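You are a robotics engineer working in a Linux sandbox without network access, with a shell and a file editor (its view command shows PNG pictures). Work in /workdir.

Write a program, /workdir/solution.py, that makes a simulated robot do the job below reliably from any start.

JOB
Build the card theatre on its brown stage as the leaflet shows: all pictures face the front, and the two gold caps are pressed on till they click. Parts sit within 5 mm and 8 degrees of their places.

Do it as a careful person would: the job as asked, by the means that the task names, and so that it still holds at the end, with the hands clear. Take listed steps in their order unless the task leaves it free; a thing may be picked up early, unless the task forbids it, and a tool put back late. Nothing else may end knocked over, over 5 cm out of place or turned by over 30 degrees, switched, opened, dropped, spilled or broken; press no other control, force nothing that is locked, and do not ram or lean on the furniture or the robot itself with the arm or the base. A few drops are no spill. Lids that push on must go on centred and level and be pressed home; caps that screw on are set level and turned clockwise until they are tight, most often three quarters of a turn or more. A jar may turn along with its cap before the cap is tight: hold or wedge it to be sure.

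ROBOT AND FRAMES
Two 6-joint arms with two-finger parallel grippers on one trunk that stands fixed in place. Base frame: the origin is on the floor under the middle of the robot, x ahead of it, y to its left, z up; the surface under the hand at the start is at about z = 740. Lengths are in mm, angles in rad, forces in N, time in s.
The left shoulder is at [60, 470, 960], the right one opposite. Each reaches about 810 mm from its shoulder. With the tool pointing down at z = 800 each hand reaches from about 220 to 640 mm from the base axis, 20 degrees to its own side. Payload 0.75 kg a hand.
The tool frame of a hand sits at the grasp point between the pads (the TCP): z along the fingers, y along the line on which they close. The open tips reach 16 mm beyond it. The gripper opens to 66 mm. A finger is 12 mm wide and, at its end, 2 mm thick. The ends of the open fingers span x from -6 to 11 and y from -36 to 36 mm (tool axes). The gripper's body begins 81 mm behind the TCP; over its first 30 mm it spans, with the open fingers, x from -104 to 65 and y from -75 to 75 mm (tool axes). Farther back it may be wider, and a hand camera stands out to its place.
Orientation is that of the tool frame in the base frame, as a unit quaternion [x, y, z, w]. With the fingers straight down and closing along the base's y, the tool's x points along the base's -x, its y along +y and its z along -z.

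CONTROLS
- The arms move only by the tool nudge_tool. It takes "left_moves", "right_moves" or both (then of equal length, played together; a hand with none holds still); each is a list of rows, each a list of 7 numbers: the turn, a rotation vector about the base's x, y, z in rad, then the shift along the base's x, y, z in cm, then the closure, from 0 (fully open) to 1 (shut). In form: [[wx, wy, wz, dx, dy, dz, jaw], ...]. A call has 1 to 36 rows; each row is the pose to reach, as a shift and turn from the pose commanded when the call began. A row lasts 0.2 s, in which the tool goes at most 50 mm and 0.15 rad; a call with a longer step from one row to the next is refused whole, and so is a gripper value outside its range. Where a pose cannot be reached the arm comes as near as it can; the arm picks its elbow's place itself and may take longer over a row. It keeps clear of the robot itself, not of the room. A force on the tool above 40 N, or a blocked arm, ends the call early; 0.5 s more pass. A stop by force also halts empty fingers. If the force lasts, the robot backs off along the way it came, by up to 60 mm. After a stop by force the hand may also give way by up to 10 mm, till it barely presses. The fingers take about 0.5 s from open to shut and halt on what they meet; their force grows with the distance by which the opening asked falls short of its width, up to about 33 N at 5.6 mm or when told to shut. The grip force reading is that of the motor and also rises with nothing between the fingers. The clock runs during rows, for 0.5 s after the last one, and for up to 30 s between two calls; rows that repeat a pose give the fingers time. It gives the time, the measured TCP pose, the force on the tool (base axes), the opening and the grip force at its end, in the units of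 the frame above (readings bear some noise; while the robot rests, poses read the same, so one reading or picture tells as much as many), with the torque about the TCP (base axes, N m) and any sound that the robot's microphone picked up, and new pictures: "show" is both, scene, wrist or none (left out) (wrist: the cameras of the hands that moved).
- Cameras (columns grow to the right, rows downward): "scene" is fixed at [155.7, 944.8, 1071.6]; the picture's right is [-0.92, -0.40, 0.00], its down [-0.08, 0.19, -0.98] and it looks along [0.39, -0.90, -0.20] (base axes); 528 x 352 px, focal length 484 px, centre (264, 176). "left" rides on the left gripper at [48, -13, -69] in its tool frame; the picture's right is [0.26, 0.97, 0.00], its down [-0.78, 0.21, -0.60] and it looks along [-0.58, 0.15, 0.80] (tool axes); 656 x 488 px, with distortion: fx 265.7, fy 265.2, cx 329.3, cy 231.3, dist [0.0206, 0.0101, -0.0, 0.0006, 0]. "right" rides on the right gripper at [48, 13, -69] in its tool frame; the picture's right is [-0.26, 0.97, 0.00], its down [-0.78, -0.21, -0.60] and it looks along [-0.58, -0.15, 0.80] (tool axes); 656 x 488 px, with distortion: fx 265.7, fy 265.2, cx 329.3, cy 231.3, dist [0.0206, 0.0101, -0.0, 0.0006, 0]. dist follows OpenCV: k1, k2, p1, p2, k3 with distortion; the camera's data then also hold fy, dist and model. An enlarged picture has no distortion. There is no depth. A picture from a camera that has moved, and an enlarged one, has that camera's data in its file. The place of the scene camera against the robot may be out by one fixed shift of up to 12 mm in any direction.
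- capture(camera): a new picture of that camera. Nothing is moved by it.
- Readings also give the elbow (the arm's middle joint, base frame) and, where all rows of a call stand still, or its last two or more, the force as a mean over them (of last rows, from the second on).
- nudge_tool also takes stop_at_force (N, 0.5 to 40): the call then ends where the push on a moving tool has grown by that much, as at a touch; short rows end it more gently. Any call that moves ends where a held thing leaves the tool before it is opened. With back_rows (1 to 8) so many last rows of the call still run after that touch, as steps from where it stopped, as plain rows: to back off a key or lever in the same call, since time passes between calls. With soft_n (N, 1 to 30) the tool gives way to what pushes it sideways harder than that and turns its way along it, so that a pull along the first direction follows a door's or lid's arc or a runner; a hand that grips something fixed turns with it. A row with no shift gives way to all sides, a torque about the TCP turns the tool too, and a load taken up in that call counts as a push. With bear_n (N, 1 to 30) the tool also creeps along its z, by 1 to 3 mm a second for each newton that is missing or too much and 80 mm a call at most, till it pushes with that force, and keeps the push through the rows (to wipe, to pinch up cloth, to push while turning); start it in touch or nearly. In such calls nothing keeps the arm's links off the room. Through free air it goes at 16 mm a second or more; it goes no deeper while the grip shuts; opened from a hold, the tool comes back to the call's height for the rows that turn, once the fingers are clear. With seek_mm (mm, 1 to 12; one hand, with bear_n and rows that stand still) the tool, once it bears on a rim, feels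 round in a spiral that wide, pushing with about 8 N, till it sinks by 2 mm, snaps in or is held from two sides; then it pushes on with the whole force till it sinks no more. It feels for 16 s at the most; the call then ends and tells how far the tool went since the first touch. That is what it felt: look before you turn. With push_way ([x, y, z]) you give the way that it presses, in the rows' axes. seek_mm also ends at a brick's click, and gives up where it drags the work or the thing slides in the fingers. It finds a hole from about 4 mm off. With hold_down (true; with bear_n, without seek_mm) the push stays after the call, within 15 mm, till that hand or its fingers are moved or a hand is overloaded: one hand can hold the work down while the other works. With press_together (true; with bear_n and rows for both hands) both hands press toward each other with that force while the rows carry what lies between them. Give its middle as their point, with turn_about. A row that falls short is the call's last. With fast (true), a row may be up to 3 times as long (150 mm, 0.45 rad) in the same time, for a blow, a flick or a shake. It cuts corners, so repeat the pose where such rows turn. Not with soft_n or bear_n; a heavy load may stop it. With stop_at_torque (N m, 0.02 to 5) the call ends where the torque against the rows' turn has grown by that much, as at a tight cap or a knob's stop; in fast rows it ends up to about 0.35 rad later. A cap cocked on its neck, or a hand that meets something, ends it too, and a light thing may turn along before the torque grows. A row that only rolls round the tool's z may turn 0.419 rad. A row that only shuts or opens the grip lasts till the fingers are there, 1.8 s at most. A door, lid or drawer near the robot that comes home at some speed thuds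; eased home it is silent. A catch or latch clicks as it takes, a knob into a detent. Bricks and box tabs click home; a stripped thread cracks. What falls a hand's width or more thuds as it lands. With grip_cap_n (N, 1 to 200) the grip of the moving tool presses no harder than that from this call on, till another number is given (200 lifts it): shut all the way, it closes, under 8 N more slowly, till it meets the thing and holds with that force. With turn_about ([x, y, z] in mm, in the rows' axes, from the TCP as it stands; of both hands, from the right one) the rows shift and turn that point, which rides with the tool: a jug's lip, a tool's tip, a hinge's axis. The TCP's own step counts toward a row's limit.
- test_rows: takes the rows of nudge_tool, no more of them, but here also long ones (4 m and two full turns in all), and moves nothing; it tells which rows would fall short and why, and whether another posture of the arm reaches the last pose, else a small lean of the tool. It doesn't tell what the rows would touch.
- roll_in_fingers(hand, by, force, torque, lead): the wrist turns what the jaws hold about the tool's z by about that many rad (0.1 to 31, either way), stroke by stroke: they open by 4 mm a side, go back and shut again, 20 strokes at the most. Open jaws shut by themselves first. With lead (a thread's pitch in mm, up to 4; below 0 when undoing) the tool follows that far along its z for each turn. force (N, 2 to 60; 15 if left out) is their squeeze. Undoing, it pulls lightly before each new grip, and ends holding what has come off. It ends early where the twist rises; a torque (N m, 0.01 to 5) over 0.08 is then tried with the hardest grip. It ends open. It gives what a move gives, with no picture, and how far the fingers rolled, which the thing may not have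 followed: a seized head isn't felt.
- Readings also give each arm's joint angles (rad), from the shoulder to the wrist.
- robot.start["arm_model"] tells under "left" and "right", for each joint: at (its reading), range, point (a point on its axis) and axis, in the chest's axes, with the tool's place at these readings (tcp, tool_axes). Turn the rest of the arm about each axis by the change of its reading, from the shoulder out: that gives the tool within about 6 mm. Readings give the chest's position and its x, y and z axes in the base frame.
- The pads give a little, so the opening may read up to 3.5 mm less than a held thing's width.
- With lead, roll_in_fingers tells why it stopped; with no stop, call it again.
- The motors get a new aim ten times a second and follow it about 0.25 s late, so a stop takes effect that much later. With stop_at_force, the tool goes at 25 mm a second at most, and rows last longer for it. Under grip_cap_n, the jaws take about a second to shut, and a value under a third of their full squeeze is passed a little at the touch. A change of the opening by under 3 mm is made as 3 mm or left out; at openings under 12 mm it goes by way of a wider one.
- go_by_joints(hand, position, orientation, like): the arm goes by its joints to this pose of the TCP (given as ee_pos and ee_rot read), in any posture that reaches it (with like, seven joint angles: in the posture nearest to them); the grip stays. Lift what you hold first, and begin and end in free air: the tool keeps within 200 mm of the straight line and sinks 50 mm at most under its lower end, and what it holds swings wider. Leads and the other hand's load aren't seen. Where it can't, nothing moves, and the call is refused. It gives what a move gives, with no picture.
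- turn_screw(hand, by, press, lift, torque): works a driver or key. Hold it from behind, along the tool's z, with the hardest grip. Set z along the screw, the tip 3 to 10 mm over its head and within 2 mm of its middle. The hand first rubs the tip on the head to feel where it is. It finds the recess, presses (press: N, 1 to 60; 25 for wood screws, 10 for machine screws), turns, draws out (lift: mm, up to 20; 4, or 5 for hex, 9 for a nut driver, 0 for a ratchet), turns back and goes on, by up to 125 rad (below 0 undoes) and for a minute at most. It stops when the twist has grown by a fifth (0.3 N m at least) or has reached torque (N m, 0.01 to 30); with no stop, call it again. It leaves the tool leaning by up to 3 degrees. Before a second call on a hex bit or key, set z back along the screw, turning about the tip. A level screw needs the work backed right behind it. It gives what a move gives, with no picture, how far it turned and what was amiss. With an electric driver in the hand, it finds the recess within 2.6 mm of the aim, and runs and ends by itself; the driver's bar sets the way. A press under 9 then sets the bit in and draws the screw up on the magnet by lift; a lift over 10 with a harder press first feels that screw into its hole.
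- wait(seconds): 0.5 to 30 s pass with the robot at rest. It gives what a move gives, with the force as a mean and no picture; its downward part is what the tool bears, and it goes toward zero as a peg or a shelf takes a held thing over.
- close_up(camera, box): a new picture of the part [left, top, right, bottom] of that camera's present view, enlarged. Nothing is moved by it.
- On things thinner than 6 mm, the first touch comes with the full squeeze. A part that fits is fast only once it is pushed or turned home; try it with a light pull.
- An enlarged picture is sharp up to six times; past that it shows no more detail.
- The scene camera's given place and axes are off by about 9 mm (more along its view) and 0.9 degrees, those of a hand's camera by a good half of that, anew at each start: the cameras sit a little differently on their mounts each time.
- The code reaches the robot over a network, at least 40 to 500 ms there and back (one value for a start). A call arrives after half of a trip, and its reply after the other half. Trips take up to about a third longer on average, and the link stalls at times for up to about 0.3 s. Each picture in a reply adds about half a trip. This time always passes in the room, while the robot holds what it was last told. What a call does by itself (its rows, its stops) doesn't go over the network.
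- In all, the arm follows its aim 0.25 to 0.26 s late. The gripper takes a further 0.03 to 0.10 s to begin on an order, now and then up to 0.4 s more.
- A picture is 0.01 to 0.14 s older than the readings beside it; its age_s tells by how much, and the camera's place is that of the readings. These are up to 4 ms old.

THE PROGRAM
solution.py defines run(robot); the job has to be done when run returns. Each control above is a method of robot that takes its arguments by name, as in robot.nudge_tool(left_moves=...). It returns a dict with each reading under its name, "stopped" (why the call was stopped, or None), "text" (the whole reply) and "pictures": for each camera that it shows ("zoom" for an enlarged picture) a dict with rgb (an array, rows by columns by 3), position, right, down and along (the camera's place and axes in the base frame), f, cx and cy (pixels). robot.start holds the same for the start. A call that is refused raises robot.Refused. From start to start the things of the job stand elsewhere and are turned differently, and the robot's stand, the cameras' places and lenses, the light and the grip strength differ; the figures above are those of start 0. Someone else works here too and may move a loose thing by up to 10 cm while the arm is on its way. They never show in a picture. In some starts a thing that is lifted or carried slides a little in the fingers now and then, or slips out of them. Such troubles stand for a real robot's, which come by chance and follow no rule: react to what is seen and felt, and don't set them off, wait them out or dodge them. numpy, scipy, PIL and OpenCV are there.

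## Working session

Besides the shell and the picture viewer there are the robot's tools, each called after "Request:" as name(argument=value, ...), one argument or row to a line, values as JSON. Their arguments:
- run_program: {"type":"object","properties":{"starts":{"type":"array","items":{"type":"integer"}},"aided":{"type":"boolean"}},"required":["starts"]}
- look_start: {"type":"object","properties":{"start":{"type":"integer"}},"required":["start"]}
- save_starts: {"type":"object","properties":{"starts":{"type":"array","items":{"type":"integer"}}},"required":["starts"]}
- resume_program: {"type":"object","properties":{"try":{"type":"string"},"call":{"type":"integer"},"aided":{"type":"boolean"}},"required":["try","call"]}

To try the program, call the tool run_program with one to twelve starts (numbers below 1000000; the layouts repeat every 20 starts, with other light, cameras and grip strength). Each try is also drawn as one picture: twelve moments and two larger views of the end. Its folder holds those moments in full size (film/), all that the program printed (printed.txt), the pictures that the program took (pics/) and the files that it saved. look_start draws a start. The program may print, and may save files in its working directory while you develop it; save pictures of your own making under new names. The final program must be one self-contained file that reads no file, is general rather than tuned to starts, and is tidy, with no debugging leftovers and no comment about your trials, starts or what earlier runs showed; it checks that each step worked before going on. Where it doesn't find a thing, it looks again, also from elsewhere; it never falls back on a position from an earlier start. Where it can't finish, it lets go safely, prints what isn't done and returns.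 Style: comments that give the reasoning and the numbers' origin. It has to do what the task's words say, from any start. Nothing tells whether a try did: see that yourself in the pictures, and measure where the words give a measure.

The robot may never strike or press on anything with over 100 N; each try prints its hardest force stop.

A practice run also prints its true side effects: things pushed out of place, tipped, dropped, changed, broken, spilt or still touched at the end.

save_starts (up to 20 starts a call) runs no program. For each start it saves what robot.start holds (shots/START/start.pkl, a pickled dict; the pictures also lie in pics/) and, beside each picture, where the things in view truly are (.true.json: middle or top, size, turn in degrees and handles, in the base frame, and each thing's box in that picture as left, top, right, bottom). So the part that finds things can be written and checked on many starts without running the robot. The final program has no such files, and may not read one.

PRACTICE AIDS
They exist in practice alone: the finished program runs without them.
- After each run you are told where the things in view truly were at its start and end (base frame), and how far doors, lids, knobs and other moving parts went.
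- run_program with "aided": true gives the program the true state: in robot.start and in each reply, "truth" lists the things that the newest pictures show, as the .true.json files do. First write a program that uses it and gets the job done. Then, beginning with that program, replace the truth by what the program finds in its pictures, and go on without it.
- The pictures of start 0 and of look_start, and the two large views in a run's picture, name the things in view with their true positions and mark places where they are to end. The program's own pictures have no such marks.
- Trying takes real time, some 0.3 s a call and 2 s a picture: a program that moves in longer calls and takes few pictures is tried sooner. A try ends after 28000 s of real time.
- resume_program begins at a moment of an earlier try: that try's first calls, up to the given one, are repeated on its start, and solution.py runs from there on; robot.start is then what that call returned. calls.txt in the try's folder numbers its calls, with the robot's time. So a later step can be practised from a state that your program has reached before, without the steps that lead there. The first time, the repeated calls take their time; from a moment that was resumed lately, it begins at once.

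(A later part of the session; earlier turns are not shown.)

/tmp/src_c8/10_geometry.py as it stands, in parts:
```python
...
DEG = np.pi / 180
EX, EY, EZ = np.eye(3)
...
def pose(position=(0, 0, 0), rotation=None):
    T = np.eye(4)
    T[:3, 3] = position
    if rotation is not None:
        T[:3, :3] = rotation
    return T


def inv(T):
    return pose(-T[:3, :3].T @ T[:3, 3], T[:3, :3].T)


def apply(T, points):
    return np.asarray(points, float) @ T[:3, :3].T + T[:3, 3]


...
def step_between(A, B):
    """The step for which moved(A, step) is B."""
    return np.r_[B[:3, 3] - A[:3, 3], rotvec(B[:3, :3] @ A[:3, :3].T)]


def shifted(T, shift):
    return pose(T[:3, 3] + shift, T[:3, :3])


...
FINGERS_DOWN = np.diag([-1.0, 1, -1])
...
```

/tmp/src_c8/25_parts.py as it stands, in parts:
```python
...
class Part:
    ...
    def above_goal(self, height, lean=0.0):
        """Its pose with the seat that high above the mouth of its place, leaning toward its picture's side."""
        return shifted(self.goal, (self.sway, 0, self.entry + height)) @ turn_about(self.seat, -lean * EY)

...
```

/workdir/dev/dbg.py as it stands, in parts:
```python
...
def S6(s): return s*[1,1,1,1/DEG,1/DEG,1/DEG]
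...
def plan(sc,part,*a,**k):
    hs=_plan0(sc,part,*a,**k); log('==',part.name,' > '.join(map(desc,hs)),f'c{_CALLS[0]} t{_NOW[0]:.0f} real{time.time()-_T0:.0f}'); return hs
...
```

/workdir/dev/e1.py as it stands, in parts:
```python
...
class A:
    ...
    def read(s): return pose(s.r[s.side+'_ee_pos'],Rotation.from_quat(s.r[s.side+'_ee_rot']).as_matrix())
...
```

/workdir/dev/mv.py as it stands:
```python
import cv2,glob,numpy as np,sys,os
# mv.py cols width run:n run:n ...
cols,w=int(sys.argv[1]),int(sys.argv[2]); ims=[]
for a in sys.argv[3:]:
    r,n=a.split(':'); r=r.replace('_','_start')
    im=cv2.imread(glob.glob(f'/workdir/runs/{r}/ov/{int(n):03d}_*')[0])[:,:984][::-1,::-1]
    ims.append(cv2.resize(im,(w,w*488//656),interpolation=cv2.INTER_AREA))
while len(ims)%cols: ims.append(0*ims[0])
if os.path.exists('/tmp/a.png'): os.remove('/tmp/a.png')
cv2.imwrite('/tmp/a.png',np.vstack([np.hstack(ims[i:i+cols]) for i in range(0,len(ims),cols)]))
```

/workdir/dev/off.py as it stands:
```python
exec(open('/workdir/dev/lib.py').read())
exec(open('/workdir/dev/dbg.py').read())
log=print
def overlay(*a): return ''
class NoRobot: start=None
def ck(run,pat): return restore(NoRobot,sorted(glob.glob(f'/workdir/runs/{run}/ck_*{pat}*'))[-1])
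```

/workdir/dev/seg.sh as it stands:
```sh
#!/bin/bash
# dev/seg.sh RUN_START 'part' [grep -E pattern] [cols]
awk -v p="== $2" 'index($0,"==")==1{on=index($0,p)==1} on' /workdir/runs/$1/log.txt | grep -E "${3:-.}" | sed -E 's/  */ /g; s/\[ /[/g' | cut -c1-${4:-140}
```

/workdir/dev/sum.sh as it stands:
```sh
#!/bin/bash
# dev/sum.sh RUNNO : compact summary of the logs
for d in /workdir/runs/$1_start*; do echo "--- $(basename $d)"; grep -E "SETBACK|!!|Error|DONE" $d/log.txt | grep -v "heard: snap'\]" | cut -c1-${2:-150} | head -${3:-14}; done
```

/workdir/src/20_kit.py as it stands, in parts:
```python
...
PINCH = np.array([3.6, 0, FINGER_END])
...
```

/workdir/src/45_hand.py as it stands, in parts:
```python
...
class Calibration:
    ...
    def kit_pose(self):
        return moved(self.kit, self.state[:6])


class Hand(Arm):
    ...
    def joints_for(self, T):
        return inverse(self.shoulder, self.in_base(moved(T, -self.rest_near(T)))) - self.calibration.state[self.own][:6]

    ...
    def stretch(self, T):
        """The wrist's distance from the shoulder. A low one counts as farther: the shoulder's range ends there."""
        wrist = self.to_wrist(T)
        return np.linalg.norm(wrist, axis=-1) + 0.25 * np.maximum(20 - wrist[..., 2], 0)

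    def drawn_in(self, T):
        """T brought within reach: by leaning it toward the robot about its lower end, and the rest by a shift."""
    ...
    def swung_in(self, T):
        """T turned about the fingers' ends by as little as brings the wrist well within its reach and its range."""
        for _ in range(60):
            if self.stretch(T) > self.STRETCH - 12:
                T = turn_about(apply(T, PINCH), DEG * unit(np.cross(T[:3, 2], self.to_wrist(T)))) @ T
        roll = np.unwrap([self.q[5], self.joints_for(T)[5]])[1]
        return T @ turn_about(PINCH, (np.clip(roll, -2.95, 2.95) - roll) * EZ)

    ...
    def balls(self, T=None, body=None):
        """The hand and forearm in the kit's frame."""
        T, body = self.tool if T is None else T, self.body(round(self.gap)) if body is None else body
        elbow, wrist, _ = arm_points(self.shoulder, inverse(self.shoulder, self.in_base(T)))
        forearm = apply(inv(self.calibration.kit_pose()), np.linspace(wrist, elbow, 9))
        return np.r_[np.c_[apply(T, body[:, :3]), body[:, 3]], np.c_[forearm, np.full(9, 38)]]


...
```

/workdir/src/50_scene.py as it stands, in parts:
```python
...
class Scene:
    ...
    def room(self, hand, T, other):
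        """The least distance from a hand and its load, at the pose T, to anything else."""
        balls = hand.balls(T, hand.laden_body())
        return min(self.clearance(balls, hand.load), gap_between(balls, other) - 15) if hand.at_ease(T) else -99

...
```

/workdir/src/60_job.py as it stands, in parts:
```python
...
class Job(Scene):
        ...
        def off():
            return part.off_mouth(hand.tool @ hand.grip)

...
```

Request:
run_program(
  starts=[0,3,11,12,24,42,25,39],
)

```text
start 0: the program ran to its end; ended at 1301 s after 765 calls; force stops 0; side effects: none; picture: runs/045_start0/film.png
truly, at the start (base frame, mm): blue waves card middle [440.0, 402.0, 775.0], turned -90.0 degrees; teal waves card middle [440.0, -127.0, 779.0], turned -90.0 degrees; duck figure middle [440.0, 289.0, 790.0], turned -90.0 degrees; frog figure middle [440.0, -207.0, 787.0], turned -90.0 degrees; boat figure middle [440.0, -267.0, 797.0], turned -90.0 degrees; reeds card middle [495.0, 297.0, 800.0], turned -90.0 degrees; reeds card middle [495.0, -127.0, 800.0], turned -90.0 degrees; blossom tree middle [493.0, 397.0, 808.0], turned -90.0 degrees; autumn tree middle [493.0, -227.0, 808.0], turned -90.0 degrees; backdrop middle [658.0, 357.0, 827.0], turned -90.0 degrees; curtain arch middle [663.0, -187.0, 827.0], turned -90.0 degrees; roof rail middle [550.0, 357.0, 773.0], turned -90.0 degrees; roof rail middle [550.0, -187.0, 773.0], turned -90.0 degrees; purple bunting card middle [605.0, 357.0, 779.0], turned -90.0 degrees; cream bunting card middle [605.0, -187.0, 779.0], turned -90.0 degrees; footlight cap middle [407.0, 178.0, 765.0], turned -80.0 degrees
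truly, at the end (base frame, mm): blue waves card middle [537.0, 85.0, 776.0], turned -90.0 degrees; teal waves card middle [600.0, 85.0, 780.0], turned -90.0 degrees; duck figure middle [558.0, 105.0, 791.0], turned -90.0 degrees; frog figure middle [557.0, 55.0, 788.0], turned -90.0 degrees; boat figure middle [621.0, 77.0, 798.0], turned -90.0 degrees; reeds card middle [579.0, 143.0, 801.0], turned -90.0 degrees; reeds card middle [578.0, 27.0, 801.0], turned -90.0 degrees; blossom tree middle [620.0, 136.0, 809.0], turned -90.0 degrees; autumn tree middle [619.0, 27.0, 809.0], turned -90.0 degrees; backdrop middle [643.0, 86.0, 828.0], turned -90.0 degrees; curtain arch middle [516.0, 86.0, 828.0], turned -90.0 degrees; roof rail middle [580.0, 8.0, 891.0], turned -180.0 degrees; roof rail middle [579.0, 164.0, 891.0], turned 0.0 degrees; purple bunting card middle [601.0, 85.0, 892.0], turned -90.0 degrees; cream bunting card middle [559.0, 86.0, 892.0], turned -90.0 degrees; footlight cap middle [489.0, 120.0, 776.0], turned -77.0 degrees
Trying again: the right reeds has turned in the fingers
The theatre is built.

start 3: the program ran to its end; ended at 1512 s after 917 calls; force stops 0; side effects: none; picture: runs/045_start3/film.png
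truly, at the start (base frame, mm): blue waves card middle [490.0, 352.0, 775.0], turned -90.0 degrees; teal waves card middle [490.0, -177.0, 779.0], turned -90.0 degrees; duck figure middle [490.0, 239.0, 790.0], turned -90.0 degrees; frog figure middle [490.0, -257.0, 787.0], turned -90.0 degrees; boat figure middle [490.0, -317.0, 797.0], turned -90.0 degrees; reeds card middle [545.0, 247.0, 800.0], turned -90.0 degrees; reeds card middle [545.0, -177.0, 800.0], turned -90.0 degrees; blossom tree middle [543.0, 347.0, 808.0], turned -90.0 degrees; autumn tree middle [543.0, -277.0, 808.0], turned -90.0 degrees; backdrop middle [708.0, 307.0, 827.0], turned -90.0 degrees; curtain arch middle [713.0, -237.0, 827.0], turned -90.0 degrees; roof rail middle [600.0, 307.0, 773.0], turned -90.0 degrees; roof rail middle [600.0, -237.0, 773.0], turned -90.0 degrees; purple bunting card middle [655.0, 307.0, 779.0], turned -90.0 degrees; cream bunting card middle [655.0, -237.0, 779.0], turned -90.0 degrees; footlight cap middle [475.0, 119.0, 765.0], turned -90.0 degrees
truly, at the end (base frame, mm): blue waves card middle [586.0, 36.0, 776.0], turned -90.0 degrees; teal waves card middle [649.0, 35.0, 780.0], turned -90.0 degrees; duck figure middle [607.0, 55.0, 791.0], turned -90.0 degrees; frog figure middle [607.0, 5.0, 788.0], turned -90.0 degrees; boat figure middle [670.0, 27.0, 798.0], turned -90.0 degrees; reeds card middle [627.0, 94.0, 801.0], turned -90.0 degrees; reeds card middle [628.0, -22.0, 801.0], turned -90.0 degrees; blossom tree middle [670.0, 86.0, 809.0], turned -90.0 degrees; autumn tree middle [670.0, -23.0, 809.0], turned -90.0 degrees; backdrop middle [691.0, 35.0, 828.0], turned -90.0 degrees; curtain arch middle [565.0, 36.0, 828.0], turned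 -90.0 degrees; roof rail middle [628.0, 113.0, 891.0], turned 0.0 degrees; roof rail middle [628.0, -43.0, 891.0], turned 179.0 degrees; purple bunting card middle [649.0, 34.0, 892.0], turned -90.0 degrees; cream bunting card middle [608.0, 34.0, 892.0], turned -90.0 degrees; footlight cap middle [538.0, 70.0, 776.0], turned -83.0 degrees
Trying again: the left cap is no longer where it was
The theatre is built.

start 11: the program ran to its end; ended at 1279 s after 794 calls; force stops 0; side effects: none; picture: runs/045_start11/film.png
truly, at the start (base frame, mm): blue waves card middle [440.0, 252.0, 775.0], turned -90.0 degrees; teal waves card middle [440.0, -277.0, 779.0], turned -90.0 degrees; duck figure middle [440.0, 139.0, 790.0], turned -90.0 degrees; frog figure middle [440.0, -357.0, 787.0], turned -90.0 degrees; boat figure middle [440.0, -417.0, 797.0], turned -90.0 degrees; reeds card middle [495.0, 147.0, 800.0], turned -90.0 degrees; reeds card middle [495.0, -277.0, 800.0], turned -90.0 degrees; blossom tree middle [493.0, 247.0, 808.0], turned -90.0 degrees; autumn tree middle [493.0, -377.0, 808.0], turned -90.0 degrees; backdrop middle [658.0, 207.0, 827.0], turned -90.0 degrees; curtain arch middle [663.0, -337.0, 827.0], turned -90.0 degrees; roof rail middle [550.0, 207.0, 773.0], turned -90.0 degrees; roof rail middle [550.0, -337.0, 773.0], turned -90.0 degrees; purple bunting card middle [605.0, 207.0, 779.0], turned -90.0 degrees; cream bunting card middle [605.0, -337.0, 779.0], turned -90.0 degrees; footlight cap middle [417.0, -22.0, 765.0], turned 55.0 degrees
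truly, at the end (base frame, mm): blue waves card middle [538.0, -65.0, 776.0], turned -90.0 degrees; teal waves card middle [601.0, -65.0, 780.0], turned -90.0 degrees; duck figure middle [559.0, -45.0, 791.0], turned -90.0 degrees; frog figure middle [559.0, -95.0, 788.0], turned -90.0 degrees; boat figure middle [622.0, -73.0, 798.0], turned -90.0 degrees; reeds card middle [580.0, -6.0, 801.0], turned -90.0 degrees; reeds card middle [579.0, -123.0, 801.0], turned -90.0 degrees; blossom tree middle [622.0, -15.0, 809.0], turned -90.0 degrees; autumn tree middle [619.0, -123.0, 809.0], turned -90.0 degrees; backdrop middle [643.0, -65.0, 828.0], turned -90.0 degrees; curtain arch middle [517.0, -65.0, 828.0], turned -90.0 degrees; roof rail middle [581.0, 13.0, 891.0], turned 0.0 degrees; roof rail middle [580.0, -143.0, 891.0], turned 180.0 degrees; purple bunting card middle [601.0, -65.0, 892.0], turned -90.0 degrees; cream bunting card middle [559.0, -63.0, 892.0], turned -90.0 degrees; footlight cap middle [489.0, -99.0, 776.0], turned 54.0 degrees
The theatre is built.

start 12: the program ran to its end; ended at 2313 s after 1362 calls; force stops 0; side effects: none; picture: runs/045_start12/film.png
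truly, at the start (base frame, mm): blue waves card middle [490.0, 352.0, 775.0], turned -90.0 degrees; teal waves card middle [490.0, -177.0, 779.0], turned -90.0 degrees; duck figure middle [490.0, 239.0, 790.0], turned -90.0 degrees; frog figure middle [490.0, -257.0, 787.0], turned -90.0 degrees; boat figure middle [490.0, -317.0, 797.0], turned -90.0 degrees; reeds card middle [545.0, 247.0, 800.0], turned -90.0 degrees; reeds card middle [545.0, -177.0, 800.0], turned -90.0 degrees; blossom tree middle [543.0, 347.0, 808.0], turned -90.0 degrees; autumn tree middle [543.0, -277.0, 808.0], turned -90.0 degrees; backdrop middle [708.0, 307.0, 827.0], turned -90.0 degrees; curtain arch middle [713.0, -237.0, 827.0], turned -90.0 degrees; roof rail middle [600.0, 307.0, 773.0], turned -90.0 degrees; roof rail middle [600.0, -237.0, 773.0], turned -90.0 degrees; purple bunting card middle [655.0, 307.0, 779.0], turned -90.0 degrees; cream bunting card middle [655.0, -237.0, 779.0], turned -90.0 degrees; footlight cap middle [460.0, 75.0, 765.0], turned -153.0 degrees
truly, at the end (base frame, mm): blue waves card middle [586.0, 33.0, 776.0], turned -90.0 degrees; teal waves card middle [649.0, 34.0, 780.0], turned -90.0 degrees; duck figure middle [606.0, 54.0, 792.0], turned -90.0 degrees; frog figure middle [607.0, 3.0, 788.0], turned -90.0 degrees; boat figure middle [670.0, 25.0, 798.0], turned -90.0 degrees; reeds card middle [629.0, 92.0, 801.0], turned -90.0 degrees; reeds card middle [628.0, -24.0, 801.0], turned -90.0 degrees; blossom tree middle [668.0, 83.0, 809.0], turned -90.0 degrees; autumn tree middle [668.0, -25.0, 809.0], turned -90.0 degrees; backdrop middle [688.0, 33.0, 828.0], turned -90.0 degrees; curtain arch middle [562.0, 34.0, 828.0], turned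 -90.0 degrees; roof rail middle [622.0, 111.0, 891.0], turned -1.0 degrees; roof rail middle [622.0, -44.0, 891.0], turned 179.0 degrees; purple bunting card middle [655.0, 306.0, 779.0], turned -90.0 degrees; cream bunting card middle [652.0, -238.0, 779.0], turned -90.0 degrees; footlight cap middle [538.0, 69.0, 776.0], turned -178.0 degrees
Trying again: the left hand has no room
Trying again: the backdrop doesn't go in
Trying again: the backdrop doesn't go in
Trying again: the backdrop doesn't go in
Trying again: no hand can bring the purple bunting to its place
Trying again: no hand can bring the purple bunting to its place
Trying again: no hand can bring the purple bunting to its place
Trying again: no hand can bring the purple bunting to its place
Stopped, because no hand can bring the purple bunting to its place. Not done: purple bunting, cream bunting.

start 24: the program ran to its end; ended at 1446 s after 771 calls; force stops 1, the hardest at 40 N; side effects: none; picture: runs/045_start24/film.png
truly, at the start (base frame, mm): blue waves card middle [490.0, 352.0, 775.0], turned -90.0 degrees; teal waves card middle [490.0, -177.0, 779.0], turned -90.0 degrees; duck figure middle [490.0, 239.0, 790.0], turned -90.0 degrees; frog figure middle [490.0, -257.0, 787.0], turned -90.0 degrees; boat figure middle [490.0, -317.0, 797.0], turned -90.0 degrees; reeds card middle [545.0, 247.0, 800.0], turned -90.0 degrees; reeds card middle [545.0, -177.0, 800.0], turned -90.0 degrees; blossom tree middle [543.0, 347.0, 808.0], turned -90.0 degrees; autumn tree middle [543.0, -277.0, 808.0], turned -90.0 degrees; backdrop middle [708.0, 307.0, 827.0], turned -90.0 degrees; curtain arch middle [713.0, -237.0, 827.0], turned -90.0 degrees; roof rail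 middle [600.0, 307.0, 773.0], turned -90.0 degrees; roof rail middle [600.0, -237.0, 773.0], turned -90.0 degrees; purple bunting card middle [655.0, 307.0, 779.0], turned -90.0 degrees; cream bunting card middle [655.0, -237.0, 779.0], turned -90.0 degrees; footlight cap middle [476.0, 68.0, 765.0], turned 57.0 degrees
truly, at the end (base frame, mm): blue waves card middle [587.0, 36.0, 776.0], turned -90.0 degrees; teal waves card middle [650.0, 35.0, 780.0], turned -90.0 degrees; duck figure middle [608.0, 55.0, 791.0], turned -91.0 degrees; frog figure middle [608.0, 6.0, 788.0], turned -89.0 degrees; boat figure middle [671.0, 27.0, 798.0], turned -90.0 degrees; reeds card middle [627.0, 94.0, 801.0], turned -90.0 degrees; reeds card middle [629.0, -22.0, 801.0], turned -90.0 degrees; blossom tree middle [669.0, 85.0, 809.0], turned -90.0 degrees; autumn tree middle [669.0, -23.0, 809.0], turned -90.0 degrees; backdrop middle [692.0, 36.0, 828.0], turned -90.0 degrees; curtain arch middle [566.0, 36.0, 828.0], turned -90.0 degrees; roof rail middle [629.0, 114.0, 891.0], turned 0.0 degrees; roof rail middle [629.0, -42.0, 891.0], turned -180.0 degrees; purple bunting card middle [650.0, 36.0, 892.0], turned -90.0 degrees; cream bunting card middle [608.0, 36.0, 892.0], turned -90.0 degrees; footlight cap middle [539.0, 70.0, 776.0], turned 63.0 degrees
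Trying again: the right arm was stopped
Trying again: the arch has turned in the fingers
The theatre is built.

start 42: the program ran to its end; ended at 1555 s after 843 calls; force stops 2, the hardest at 40 N; side effects: none; picture: runs/045_start42/film.png
truly, at the start (base frame, mm): blue waves card middle [490.0, 252.0, 775.0], turned -90.0 degrees; teal waves card middle [490.0, -277.0, 779.0], turned -90.0 degrees; duck figure middle [490.0, 139.0, 790.0], turned -90.0 degrees; frog figure middle [490.0, -357.0, 787.0], turned -90.0 degrees; boat figure middle [490.0, -417.0, 797.0], turned -90.0 degrees; reeds card middle [545.0, 147.0, 800.0], turned -90.0 degrees; reeds card middle [545.0, -277.0, 800.0], turned -90.0 degrees; blossom tree middle [543.0, 247.0, 808.0], turned -90.0 degrees; autumn tree middle [543.0, -377.0, 808.0], turned -90.0 degrees; backdrop middle [708.0, 207.0, 827.0], turned -90.0 degrees; curtain arch middle [713.0, -337.0, 827.0], turned -90.0 degrees; roof rail middle [600.0, 207.0, 773.0], turned -90.0 degrees; roof rail middle [600.0, -337.0, 773.0], turned -90.0 degrees; purple bunting card middle [655.0, 207.0, 779.0], turned -90.0 degrees; cream bunting card middle [655.0, -337.0, 779.0], turned -90.0 degrees; footlight cap middle [460.0, 27.0, 765.0], turned 95.0 degrees
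truly, at the end (base frame, mm): blue waves card middle [586.0, -65.0, 776.0], turned -91.0 degrees; teal waves card middle [649.0, -66.0, 780.0], turned -90.0 degrees; duck figure middle [606.0, -46.0, 792.0], turned -90.0 degrees; frog figure middle [607.0, -95.0, 788.0], turned -91.0 degrees; boat figure middle [670.0, -74.0, 798.0], turned -91.0 degrees; reeds card middle [629.0, -7.0, 801.0], turned -90.0 degrees; reeds card middle [628.0, -123.0, 801.0], turned -90.0 degrees; blossom tree middle [671.0, -16.0, 809.0], turned -91.0 degrees; autumn tree middle [668.0, -124.0, 809.0], turned -90.0 degrees; backdrop middle [691.0, -66.0, 828.0], turned -90.0 degrees; curtain arch middle [565.0, -65.0, 828.0], turned -90.0 degrees; roof rail middle [629.0, 12.0, 892.0], turned -1.0 degrees; roof rail middle [627.0, -144.0, 891.0], turned 180.0 degrees; purple bunting card middle [649.0, -68.0, 892.0], turned -90.0 degrees; cream bunting card middle [607.0, -64.0, 892.0], turned -91.0 degrees; footlight cap middle [539.0, -30.0, 776.0], turned 104.0 degrees
Trying again: the left cap is no longer where it was
Trying again: the left hand has no room
Trying again: the right arm was stopped
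Trying again: something is in the right hand's way
The theatre is built.

start 25: the program ran to its end; ended at 1121 s after 782 calls; force stops 0; side effects: none; picture: runs/045_start25/film.png
truly, at the start (base frame, mm): blue waves card middle [390.0, 202.0, 775.0], turned -90.0 degrees; teal waves card middle [390.0, -327.0, 779.0], turned -90.0 degrees; duck figure middle [390.0, 89.0, 790.0], turned -90.0 degrees; frog figure middle [390.0, -407.0, 787.0], turned -90.0 degrees; boat figure middle [390.0, -467.0, 797.0], turned -90.0 degrees; reeds card middle [445.0, 97.0, 800.0], turned -90.0 degrees; reeds card middle [445.0, -327.0, 800.0], turned -90.0 degrees; blossom tree middle [443.0, 197.0, 808.0], turned -90.0 degrees; autumn tree middle [443.0, -427.0, 808.0], turned -90.0 degrees; backdrop middle [608.0, 157.0, 827.0], turned -90.0 degrees; curtain arch middle [613.0, -387.0, 827.0], turned -90.0 degrees; roof rail middle [500.0, 157.0, 773.0], turned -90.0 degrees; roof rail middle [500.0, -387.0, 773.0], turned -90.0 degrees; purple bunting card middle [555.0, 157.0, 779.0], turned -90.0 degrees; cream bunting card middle [555.0, -387.0, 779.0], turned -90.0 degrees; footlight cap middle [375.0, -31.0, 765.0], turned -90.0 degrees
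truly, at the end (base frame, mm): blue waves card middle [489.0, -115.0, 776.0], turned -90.0 degrees; teal waves card middle [552.0, -114.0, 780.0], turned -90.0 degrees; duck figure middle [510.0, -94.0, 791.0], turned -90.0 degrees; frog figure middle [510.0, -144.0, 788.0], turned -90.0 degrees; boat figure middle [573.0, -122.0, 798.0], turned -91.0 degrees; reeds card middle [530.0, -56.0, 801.0], turned -90.0 degrees; reeds card middle [531.0, -172.0, 801.0], turned -91.0 degrees; blossom tree middle [571.0, -64.0, 809.0], turned -90.0 degrees; autumn tree middle [570.0, -172.0, 809.0], turned -90.0 degrees; backdrop middle [594.0, -114.0, 828.0], turned -90.0 degrees; curtain arch middle [468.0, -115.0, 828.0], turned -90.0 degrees; roof rail middle [531.0, -36.0, 891.0], turned 0.0 degrees; roof rail middle [530.0, -192.0, 891.0], turned -180.0 degrees; purple bunting card middle [552.0, -115.0, 892.0], turned -90.0 degrees; cream bunting card middle [510.0, -114.0, 892.0], turned -90.0 degrees; footlight cap middle [441.0, -79.0, 776.0], turned -89.0 degrees
The theatre is built.

start 39: the program ran to its end; ended at 1420 s after 917 calls; force stops 0; side effects: none; picture: runs/045_start39/film.png
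truly, at the start (base frame, mm): blue waves card middle [290.0, 202.0, 775.0], turned -90.0 degrees; teal waves card middle [290.0, -327.0, 779.0], turned -90.0 degrees; duck figure middle [290.0, 89.0, 790.0], turned -90.0 degrees; boat figure middle [290.0, -467.0, 797.0], turned -90.0 degrees; reeds card middle [345.0, 97.0, 800.0], turned -90.0 degrees; reeds card middle [345.0, -327.0, 800.0], turned -90.0 degrees; blossom tree middle [343.0, 197.0, 808.0], turned -90.0 degrees; autumn tree middle [343.0, -427.0, 808.0], turned -90.0 degrees; backdrop middle [508.0, 157.0, 827.0], turned -90.0 degrees; curtain arch middle [513.0, -387.0, 827.0], turned -90.0 degrees; roof rail middle [400.0, 157.0, 773.0], turned -90.0 degrees; roof rail middle [400.0, -387.0, 773.0], turned -90.0 degrees; purple bunting card middle [455.0, 157.0, 779.0], turned -90.0 degrees; cream bunting card middle [455.0, -387.0, 779.0], turned -90.0 degrees; footlight cap middle [275.0, -31.0, 765.0], turned -90.0 degrees; footlight cap middle [264.0, -180.0, 765.0], turned -117.0 degrees
truly, at the end (base frame, mm): blue waves card middle [388.0, -115.0, 776.0], turned -90.0 degrees; teal waves card middle [451.0, -114.0, 780.0], turned -90.0 degrees; duck figure middle [409.0, -94.0, 791.0], turned -91.0 degrees; frog figure middle [409.0, -144.0, 788.0], turned -90.0 degrees; boat figure middle [472.0, -123.0, 798.0], turned -90.0 degrees; reeds card middle [431.0, -56.0, 801.0], turned -90.0 degrees; reeds card middle [430.0, -172.0, 801.0], turned -90.0 degrees; blossom tree middle [475.0, -65.0, 809.0], turned -90.0 degrees; autumn tree middle [470.0, -172.0, 809.0], turned -90.0 degrees; backdrop middle [493.0, -115.0, 828.0], turned -90.0 degrees; curtain arch middle [367.0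, -114.0, 828.0], turned -90.0 degrees; roof rail middle [430.0, -37.0, 891.0], turned -1.0 degrees; roof rail middle [430.0, -193.0, 891.0], turned 180.0 degrees; purple bunting card middle [452.0, -115.0, 892.0], turned -90.0 degrees; cream bunting card middle [409.0, -115.0, 892.0], turned -90.0 degrees; footlight cap middle [340.0, -79.0, 776.0], turned -90.0 degrees
The theatre is built.
```

```bash
cd /workdir; dev/sum.sh 045 110 9 | grep -v DONE | sed 's/ < persist.*//'; dev/seg.sh 045_start12 'backdrop' '==|held|SETB|BUILT|stage' 150 | sed 's/ev0.[0-9]* //; s/chg [^]]*]//' | head -42
```

```text
--- 045_start0
SETBACK the right reeds has turned in the fingers c361 carry < build
--- 045_start11
--- 045_start12
SETBACK the left hand has no room c227 clear_above < withdraw < slide_in < build
SETBACK the left hand has no room c230 clear_above < withdraw < recover
SETBACK the backdrop doesn't go in c612 slide_in < build
SETBACK the backdrop doesn't go in c746 slide_in < build
SETBACK the backdrop doesn't go in c902 slide_in < build
SETBACK no hand can bring the purple bunting to its place c1320 plan < plan < fetch < build
SETBACK no hand can bring the purple bunting to its place c1328 plan < plan < fetch < build
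SETBACK no hand can bring the purple bunting to its place c1336 plan < plan < fetch < build
SETBACK no hand can bring the purple bunting to its place c1344 plan < plan < fetch < build
--- 045_start24
    !! c503 952.8 stopped in row 18 (right hand): the force on the tool passed its limit at 40 N (the readings
SETBACK the right arm was stopped c503 move < travel < carry < build
SETBACK the arch has turned in the fingers c518 carry < build
--- 045_start25
--- 045_start3
SETBACK the left cap is no longer where it was c106 take < fetch < build
--- 045_start39
--- 045_start42
SETBACK the left cap is no longer where it was c72 take < fetch < build
SETBACK the left hand has no room c491 clear_above < withdraw < slide_in < build
SETBACK the left hand has no room c494 clear_above < withdraw < recover
    !! c579 1063.8 stopped in row 11 (right hand): the force on the tool passed its limit at 40 N (the reading
SETBACK the right arm was stopped c579 move < travel < carry < build
    !! c586 1073.7 stopped in row 9 (right hand): the force on the tool passed its limit at 40 N (the readings
SETBACK the right arm was stopped c586 move < go_straight < withdraw < recover
SETBACK something is in the right hand's way c595 settle_at < carry < build
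== backdrop l t56 (86,126) a21 L17 c474 t912 real1039
 stage [(340, 0.84), (343, 0.93)] [0.59, 0.0, -0.03]
 held #85 756 0.86  off [-2.9 1.8 115.1 -1.6 1.9 109.7] rot [2. -20.4 0.1] c495 t967 gap 1.5 F [-11.8, 4.3, -1.4]
 held #87 540 0.99  off [0.9 3.1 5.8 1.2 3.1 5. ] rot [0.3 -17. 0.1] c501 t985 gap 1.5 F [3.0, -0.8, 2.1]
 held #89 534 0.97  off [2.3 -1.2 0.1 2. -1.2 0.4] rot [-0.2 -16.5 -0.1] c515 t1006 gap 1.5 F [-10.3, 2.1, 3.2]
 held #91 514 0.90  off [4.6 -1. 7.9 5.8 -1. 8. ] rot [0. -17.3 0.4] c519 t1012 gap 1.5 F [7.4, -3.1, -4.5]
 held #93 521 0.98  off [2.5 -1.1 0.3 1.9 -1.1 1.3] rot [-0.4 -16.5 -0.2] c533 t1032 gap 1.5 F [5.3, -2.0, 5.8]
 held #95 533 0.93  off [4.7 -0.7 6.8 5.7 -0.7 7.1] rot [-0.1 -17.5 0.4] c537 t1038 gap 1.5 F [4.2, -2.0, -4.3]
 held #97 522 0.97  off [2.5 -1.6 0.3 0.9 -1.5 1. ] rot [-0.3 -16.8 -0.5] c550 t1057 gap 1.5 F [-17.2, 4.0, 3.7
 held #99 562 0.97  off [5.2 -0.2 11.9 3.7 -0.2 11.8] rot [-0.1 -17.9 -0.6] c554 t1064 gap 1.5 F [-5.5, 0.9, -3.1
 held #101 527 0.98  off [2.4 -1. 0.5 2.2 -1. 0.9] rot [-0.2 -17.1 -0. ] c569 t1085 gap 1.5 F [-16.7, 4.2, 2.3]
 held #103 535 0.94  off [5. 0. 8.1 5.1 0. 8.1] rot [0. -17.9 0. ] c573 t1092 gap 1.5 F [10.7, -3.7, -4.0]
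 held #105 526 0.97  off [2.2 -1.3 0.6 2. -1.3 0.9] rot [-0.1 -16.9 -0.1] c588 t1113 gap 1.5 F [-14.1, 4.1, 4.3]
 held #107 522 0.94  off [3.3 0.6 6.9 4.3 0.6 6.6] rot [0.2 -17.3 0.3] c592 t1120 gap 1.5 F [-2.0, 0.5, -3.8]
 held #109 532 0.96  off [1.8 -2.6 0.3 2. -2.6 2.2] rot [-0.7 -16.6 0.1] c608 t1143 gap 1.5 F [11.7, -3.5, 6.6]
 held #111 538 0.92  off [3.5 -1.9 9.4 4.7 -1.9 10. ] rot [-0.2 -17.1 0.5] c612 t1149 gap 1.5 F [-3.4, -0.4, -3
SETBACK the backdrop doesn't go in c612 slide_in < build < persist < run < run < <module> < _run_code < _run_module_as_main
== backdrop l t60 (87,126) a19 L17 c619 t1161 real1356
 stage [(348, 0.81), (301, 0.86)] [0.87, -0.29, -0.15]
 held #112 525 0.98  off [-1.1 3.8 18.5 -1.6 3.8 18.4] rot [-0. -16.5 -0.2] c626 t1172 gap 1.5 F [12.4, -3.2, -3
 held #114 498 0.99  off [0.6 0.1 6.5 0.6 0.1 6.1] rot [0.1 -17.2 -0. ] c631 t1178 gap 1.5 F [2.3, -0.4, 2.5]
 held #116 480 0.96  off [2.3 -1.7 -0.1 1.7 -1.7 0.1] rot [-0.2 -17.1 -0.2] c645 t1199 gap 1.5 F [-7.5, 1.1, 3
 held #118 500 0.98  off [3. -0.6 5.4 2.3 -0.6 5.6] rot [-0.2 -17.2 -0.3] c649 t1205 gap 1.5 F [-1.2, 0.1, -4.3]
 held #120 491 0.97  off [2.8 -1.6 -0.2 3.5 -1.6 -0.1] rot [-0. -16.7 0.2] c663 t1227 gap 1.5 F [1.1, -1.2, 2.4]
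 held #122 512 0.98  off [5. 0.2 7.1 6.3 0.2 6.8] rot [0.1 -17.2 0.5] c667 t1233 gap 1.5 F [11.9, -3.9, -4.0]
 held #124 493 0.98  off [2.4 -2.1 -0.1 3.4 -2.1 1. ] rot [-0.4 -16.6 0.4] c684 t1259 gap 1.5 F [-17.5, 3.9, 3.
 held #126 505 0.97  off [4.9 -1.1 7.3 6.6 -1.1 8.1] rot [-0.2 -17.4 0.6] c688 t1265 gap 1.5 F [-2.0, 0.3, -3.6]
 held #128 480 0.97  off [2.9 -1.4 -0.4 2.5 -1.4 -0.2] rot [-0.2 -17. -0.1] c701 t1285 gap 1.5 F [-16.3, 4.1, 3.1
 held #130 505 0.98  off [5.3 -1.4 9.7 4.7 -1.4 10. ] rot [-0.2 -17.7 -0.2] c705 t1291 gap 1.5 F [-3.3, 0.7, -3.9
 held #132 483 0.97  off [2.4 -1.7 -0.3 2.2 -1.7 -0.1] rot [-0.1 -17.1 -0.1] c722 t1316 gap 1.5 F [-16.7, 4.4, 2.9]
 held #134 507 0.98  off [4. -2. 7.9 4.2 -2. 8. ] rot [-0. -17.5 0.1] c726 t1322 gap 1.5 F [13.4, -4.1, -3.5]
 held #136 469 0.98  off [2.2 -1.6 -0.5 2.1 -1.6 -0.9] rot [0.1 -17. -0.1] c742 t1346 gap 1.5 F [-16.3, 5.3, 2.5]
 held #137 505 0.99  off [4.2 -1.5 9.9 3.7 -1.5 9.6] rot [0. -17.7 -0.2] c746 t1352 gap 1.5 F [13.5, -3.1, -3.9]
SETBACK the backdrop doesn't go in c746 slide_in < build < persist < run < run < <module> < _run_code < _run_module_as_main
== backdrop l t61 (87,127) a20 L18 c753 t1363 real1640
 stage [(356, 0.83), (302, 0.82)] [0.85, -0.38, -0.21]
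 held #138 565 0.98  off [0. 0.9 22.3 0.7 0.9 21.9] rot [0.1 -18. 0.2] c760 t1373 gap 1.5 F [13.8, -4.0, -2.9]
 held #140 484 0.98  off [0.3 -0.1 7. 0.4 -0.1 7.2] rot [-0.1 -18.3 0.1] c765 t1378 gap 1.5 F [1.7, 0.1, 2.0]
 held #142 468 0.98  off [6.4 -0.8 0.2 7.9 -0.7 0.8] rot [-0.2 -19.2 0.6] c786 t1410 gap 1.5 F [-7.4, 2.4, 3.0]
 held #144 508 0.98  off [7.7 0.5 8.8 8.9 0.5 8.8] rot [-0. -19. 0.4] c790 t1416 gap 1.5 F [16.8, -4.7, -3.3]
 held #146 451 0.95  off [6.8 -2.1 -0.1 8.1 -2.1 1.5] rot [-0.6 -19.3 0.5] c811 t1447 gap 1.5 F [7.2, -2.1, 2.6]
 held #148 490 0.98  off [5.3 -1.8 5.9 6. -1.8 6.5] rot [-0.3 -18.7 0.3] c815 t1453 gap 1.5 F [4.2, -1.2, -4.4
```

```bash
cd /workdir && dev/seg.sh 045_start12 'backdrop' 'steer|>|loc' 130 | sed -n '8,42p'; dev/seg.sh 045_start12 'backdrop' 'held|SETB|BUILT' 130 | tail -4;  python3 dev/mv.py 2 800 045_12:87 045_12:89
```

```text
 loc l OK f266 n13 286 0.67 [-0.4 0.4 -0.4 0. 0. -0.1] #86
 steer l True 3 [-2. 2.2 2.5 -1.4 2.2 2.2] [0.5 1.1 -0.3 0.1 0.2 0.2] s589 c504 t992 gap 1.5 F [0.8, 0.1, -5.3]
 > lower [0.3 -0.4 -0.2] g1.5 [1 0 3] 
 > creep [0.6 -0.4 -0.3] g1.5 [-18 5 3] 
 > creep [2.1 -0.7 0.7] g1.5 [7 0 6] 
 > creep [1.1 -1.1 0. ] g1.5 [-18 6 3] 
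 > creep [1.3 -1.7 0.1] g1.5 [-18 5 2] 
 > creep [1.6 -1.8 0.4] g1.5 [-18 4 3] 
 > creep [2.7 -1.9 0.8] g1.5 [-18 5 3] 
 > creep [3.4 -2.2 1.1] g1.5 [-11 3 3] 
 loc r OK f764 n1 317 0.80 [-0.3 0. -0.1 0.1 0. -0. ] 
 loc l OK f266 n13 267 0.65 [0.1 -0. 0.3 0. -0. 0.1] #88
 > go_str [3.7 -0.4 6.1] g1.5 [8 -2 -4] 
 loc r OK f764 n1 372 0.84 [0. -0. 0. -0. 0. -0.] 
 loc l OK f266 n13 261 0.66 [-0. 0.1 0.2 -0.1 0. -0.1] #90
 steer l True 3 [-2.1 1.4 1.6 -1.6 1.4 1.6] [0.2 0.6 -1.3 0. 0.2 0.2] s589 c522 t1019 gap 1.5 F [11.6, -2.2, -3.7]
 > lower [0.2 0.1 -0. ] g1.5 [1 2 4] 
 > creep [-0.2 -0.2 -0.2] g1.5 [-17 5 2] 
 > creep [0. -0.9 0.1] g1.5 [-16 4 3] 
 > creep [1.1 -1.4 0.9] g1.5 [-19 5 3] 
 > creep [2.4 -1.2 1.3] g1.5 [-18 5 3] 
 > creep [1.6 -1.3 1.1] g1.5 [-17 4 4] 
 > creep [3.5 -1.6 1.8] g1.5 [-19 4 3] 
 > creep [4.3 -1.8 2. ] g1.5 [8 -1 6] 
 loc r OK f758 n1 319 0.78 [-0.1 -0.1 0.2 0. -0.1 0.1] 
 loc l OK f266 n13 260 0.64 [-0.2 -0.2 -0.1 0. 0. 0.1] #92
 > go_str [2.1 -0.5 4.2] g1.5 [4 -1 -4] 
 loc r OK f768 n1 352 0.85 [-0. -0. 0.1 -0. 0. -0. ] 
 loc l OK f266 n13 268 0.67 [0.1 0. 0.3 -0.1 0. -0. ] #94
 steer l True 2 [-1.7 2.1 2.8 -1.6 2.1 2.7] [0.3 1.3 -0.2 0.1 -0. 0. ] s589 c539 t1043 gap 1.5 F [5.4, -2.1, -2.5]
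 > lower [-0.1 -0.9 0.4] g1.5 [-5 2 5] 
 > creep [0.1 -1.4 0.3] g1.5 [-8 3 3] 
 > creep [-0.3 -1.7 0.5] g1.5 [-18 5 3] 
 > creep [2.6 -1.8 1.4] g1.5 [-9 3 3] 
 > creep [1.6 -1.9 1.1] g1.5 [-18 5 3] 
 held #184 ev0.48 456 0.97 chg [-0.1 -0.1 -0. 0.2 0.2 -0.2] off [2.3 -1.6 -0.6 1.3 -1.6 -0.2] rot [-0.2 -17.1 -0.3] c993 t1720 gap
 held #186 ev0.51 499 0.97 chg [0.3 0.1 -0.1 -0.2 0. 0.2] off [4.1 -1.8 9.8 3.8 -1.8 10.1] rot [-0.1 -17.7 -0.1] c997 t1726 gap 1.
 held #188 ev0.42 449 0.97 chg [-0.3 -0.1 -0. 0.6 -0.1 -0.6] off [0.5 -1.1 -4.9 0.7 -1.1 -3.8] rot [-0.4 -16.3 0.1] c1016 t1753 ga
 BUILT backdrop #189 ev0.73 543 0.95 [-1.6 -0.4 0.8 -0. 3.7 0. ] c1022
```

View /tmp/a.png

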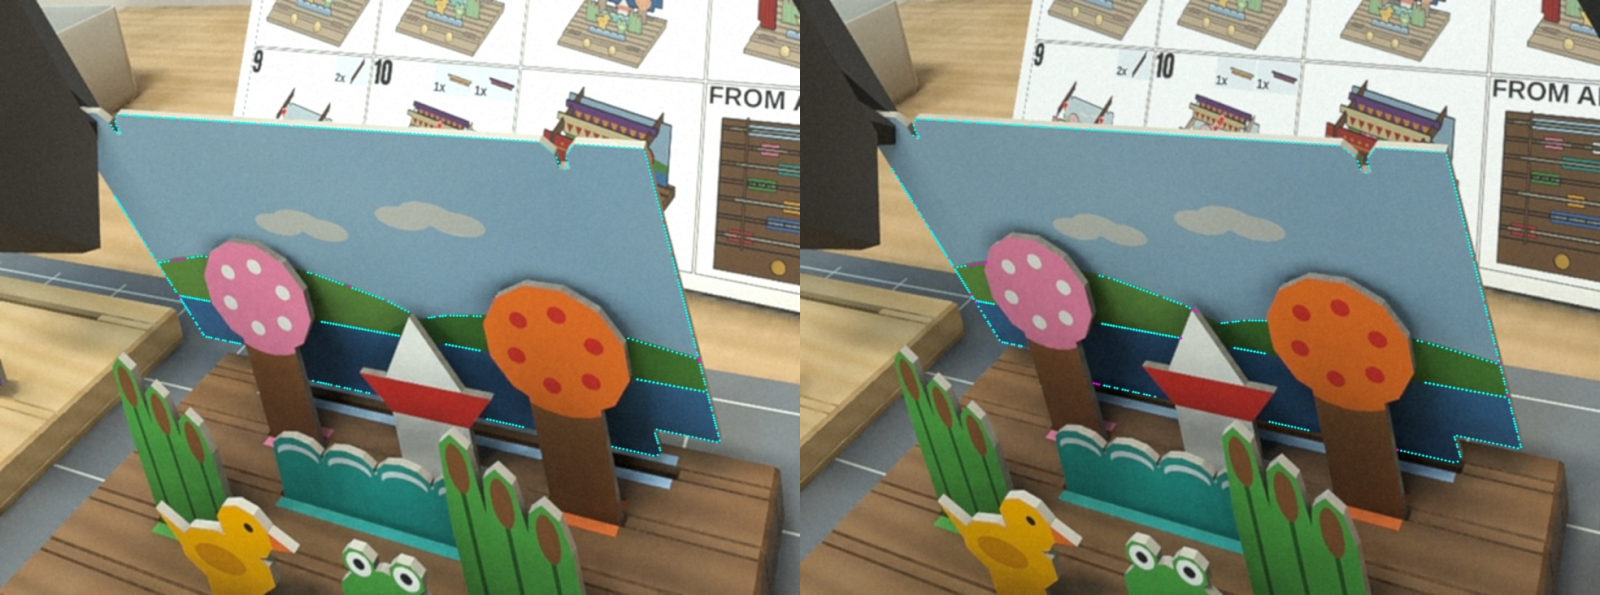

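```bash
cd /workdir && for s in 24 42; do dev/seg.sh 045_start$s 'arch' '==|held|SETB|BUILT|jaw r|steer|stand|!!' 150 | head -14; done; dev/seg.sh 045_start0 'right reeds' '==|held|SETB|BUILT|jaw l|steer|stand|!!' 150 | head -8; sed -n '499,503p' runs/045_start24/calls.txt | cut -c1-200
```

```text
== arch r t56 (-56,120) a17 L0 c486 t914 real942
 stand arch #83 ev0.74 599 1.00 [-0.4 0.8 0.3 0.4 0.5 0.1]
 jaw r 22.0 [-0. -0.8 -0.7 -0.4 -0. 0.2] c491 t924 gap 21.4 F [-9.5, 0.6, 0.4]
 steer r True 1 [0.6 0.4 -0.1 0.3 0. 0. ] s597 c493 t929 gap 21.4 F [6.4, -0.6, 0.8]
 steer r False 4 [-0.3 0.4 -1.2 0.1 0.3 -0.2] s594 c498 t937 gap 21.4 F [11.0, 0.5, -3.0]
 jaw r 0 [-2.9 0.7 0.5 -0.3 -0. 1.1] c499 t938 gap 8.7 F [-4.8, -2.1, 1.0]
 !! c503 952.8 stopped in row 18 (right hand): the force on the tool passed its limit at 40 N (the readings are from after the stop); the commanded po
SETBACK the right arm was stopped c503 move < travel < carry < build < persist < run < run < <module> < _run_code < _run_module_a
== arch r t55 (-55,119) a18 L0 c510 t962 real988
 held #84 ev0.49 921 0.99 chg [4.4 0.9 0.9 -0.1 13.5 0.1] off [-1.3 -33.6 3.2 -2.4 -28.4 46.8] rot [-13.5 0.1 -0.4] c518 t984 gap 1.6 F [-4.0, -1.7, 1
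SETBACK the arch has turned in the fingers c518 carry < build < persist < run < run < <module> < _run_code < _run_module_as_main
== arch r t69 (-54,124) a19 L0 c525 t994 real1022
 held #85 ev0.83 896 1.00 chg [-0.3 0. 0.1 -0. -0. 0.1] off [-0.7 -0.4 23.4 -0.7 -0.4 24.2] rot [-0.3 0.2 -0. ] c532 t1003 gap 1.6 F [0.2, -0.2, 1.3]
 steer r True 0 [-0.5 -0.1 16.6 -0. -0.1 17.1] [-0.1 0.2 1.1 -0.2 -0. 0.1] s567 c533 t1005 gap 1.6 F [1.9, 0.5, 2.3]
== arch r t56 (-27,122) a21 L0 c563 t1028 real1056
 stand arch #84 ev0.71 584 1.00 [0.1 -0.4 -3.3 0.4 -0.2 0.2]
 jaw r 24.0 [0.8 -0.5 1.6 -0.1 -0.2 -0.2] c568 t1040 gap 23.9 F [4.2, -0.2, -3.2]
 steer r True 0 [0. -0. -0. -0.2 -0.2 -0.2] s594 c569 t1042 gap 23.9 F [-16.7, 1.4, 0.3]
 steer r True 4 [0.1 -0.2 0.6 0. -0.2 -0.1] s593 c574 t1050 gap 23.9 F [9.5, 0.7, 0.1]
 jaw r 0 [-2.8 0.3 -0.3 -0.3 0. 1.1] c575 t1052 gap 11.0 F [-6.9, -1.9, 1.7]
 !! c579 1063.8 stopped in row 11 (right hand): the force on the tool passed its limit at 40 N (the readings are from after the stop); the commanded p
SETBACK the right arm was stopped c579 move < travel < carry < build < persist < run < run < <module> < _run_code < _run_module_a
 !! c586 1073.7 stopped in row 9 (right hand): the force on the tool passed its limit at 40 N (the readings are from after the stop); the commanded po
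SETBACK the right arm was stopped c586 move < go_straight < withdraw < recover < persist < run < run < <module> < _run_code < _ru
== arch r t55 (-27,122) a21 L0 c586 t1074 real1100
 held #85 ev0.73 805 0.95 chg [-0.2 0.2 -0.4 -0. 2.2 0.2] off [2.7 -0.6 48.6 2. -0.5 53.6] rot [-1.5 -0.7 -0.2] c594 t1100 gap 1.5 F [-0.4, -0.1, 1.5]
SETBACK something is in the right hand's way c595 settle_at < carry < build < persist < run < run < <module> < _run_code < _run_module_as_ma
== arch r t58 (-27,122) a21 L0 c602 t1112 real1133
== right reeds l t48 (7,66) a12 L0 c337 t520 real636
 stand right reeds #62 ev0.42 383 0.99 [-0. 0.1 0.2 0.1 -0.3 -0.1]
 jaw l 20.0 [0. -0.2 -0.1 0. -0.1 -0. ] c343 t535 gap 19.9 F [-3.4, 4.1, 2.2]
 steer l True 1 [0.9 0.2 -1.1 0. 0. 0.2] s589 c345 t539 gap 19.9 F [-7.6, 8.8, 0.1]
 steer l False 4 [0.7 -0.4 3.1 0.2 -0.1 -0. ] s591 c350 t546 gap 19.9 F [-3.7, 3.6, -3.4]
 jaw l 0 [-2.5 -1.5 1.1 -0.3 0.5 -0.3] c351 t548 gap 2.3 F [7.2, -7.0, 0.5]
 held #64 ev0.36 389 0.88 chg [-1.6 -0.1 0.4 0.3 -15. -0.2] off [-0.3 -19.3 27.6 -0.3 -18.3 35.3] rot [-15. 0.4 -0. ] c361 t578 gap 1.2 F [2.0, -1.4, 
SETBACK the right reeds has turned in the fingers c361 carry < build < persist < run < run < <module> < _run_code < _run_module_as_main
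499 938.5 s nudge_tool
500 940.5 s nudge_tool
501 942.8 s nudge_tool
502 947.6 s nudge_tool
503 952.8 s nudge_tool
```

```bash
cd /workdir && cat > dev/m5.py <<'E'
exec(open('/workdir/dev/off.py').read())
np.set_printoptions(precision=2)
for run,name,i in (('045_start12','boat',4),('045_start42','blossom',10)):
    job=ck(run,name); part=job.parts[i]; hold=plan(job,part)[-1]; h=hold.hand
    h.other.q=h.other.joints_for(inv(job.calibration.kit_pose())@pose((350,380*h.other.sign,1080),FINGERS_DOWN))
    start=shifted(hold.placing,-3*EZ); gap=5+.12*hold.pinch[2]+10*hold.lean
    x,_,z=apply(inv(part.above_goal(0))@start,PINCH-np.sign(start[0,1])*gap/2*EY); to_go=-1-z*np.tan(9*DEG)-x
    T=h.swung_in(shifted(start,to_go*EX)); print(h.joints_for(start),to_go,h.joints_for(T),S6(step_between(start,T)))
    h.q=h.joints_for(T); h.gap=gap; h.jaw=1-gap/66; part.pose=part.goal
    for up in (0,20,40,80,160):
        A=h.drawn_in(shifted(T,up*EZ)); print(up,h.joints_for(A),h.stretch(A).round(),job.room(h,A,h.other.balls()))
E
python3 dev/m5.py
```

```text
== boat r t40 (-2,58) a0 Linf > l t48 (7,47) ainf L34 c180 t0 real3
[-0.49  1.13  0.78 -1.05  0.62  2.  ] 27.31513894375329 [-0.61  1.15  1.02 -3.13  0.45  2.94] [ 22.8   -0.47  -4.46 -46.61  21.33  44.96]
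0 [-0.61  1.15  1.02 -3.13  0.45  2.94] 586.0 -99
20 [-0.61  1.1   1.05 -3.13  0.42  2.94] 578.0 -99
40 [-0.61  1.06  1.07 -3.12  0.4   2.94] 570.0 -99
80 [-0.61  0.97  1.1  -3.12  0.34  2.93] 556.0 -99
160 [-0.61  0.83  1.08 -3.08  0.18  2.9 ] 547.0 -99
== blossom tree l t48 (1,89) a0 L29 c455 t0 real6
[-0.58  1.13  0.62 -0.79  0.68  1.66] 40.29199101893574 [-0.67  1.16  0.92  3.12  0.37 -2.3 ] [ 32.97  -1.9   -7.17 -16.14 -25.37  23.23]
0 [-0.67  1.16  0.92  3.12  0.37 -2.3 ] 591.0 -99
20 [-0.67  1.11  0.94  3.12  0.35 -2.3 ] 584.0 -99
40 [-0.67  1.07  0.96  3.12  0.32 -2.3 ] 577.0 -99
80 [-0.67  0.99  0.97  3.11  0.25 -2.3 ] 566.0 -99
160 [-0.67  0.87  0.92  3.08  0.09 -2.27] 567.0 -99
```

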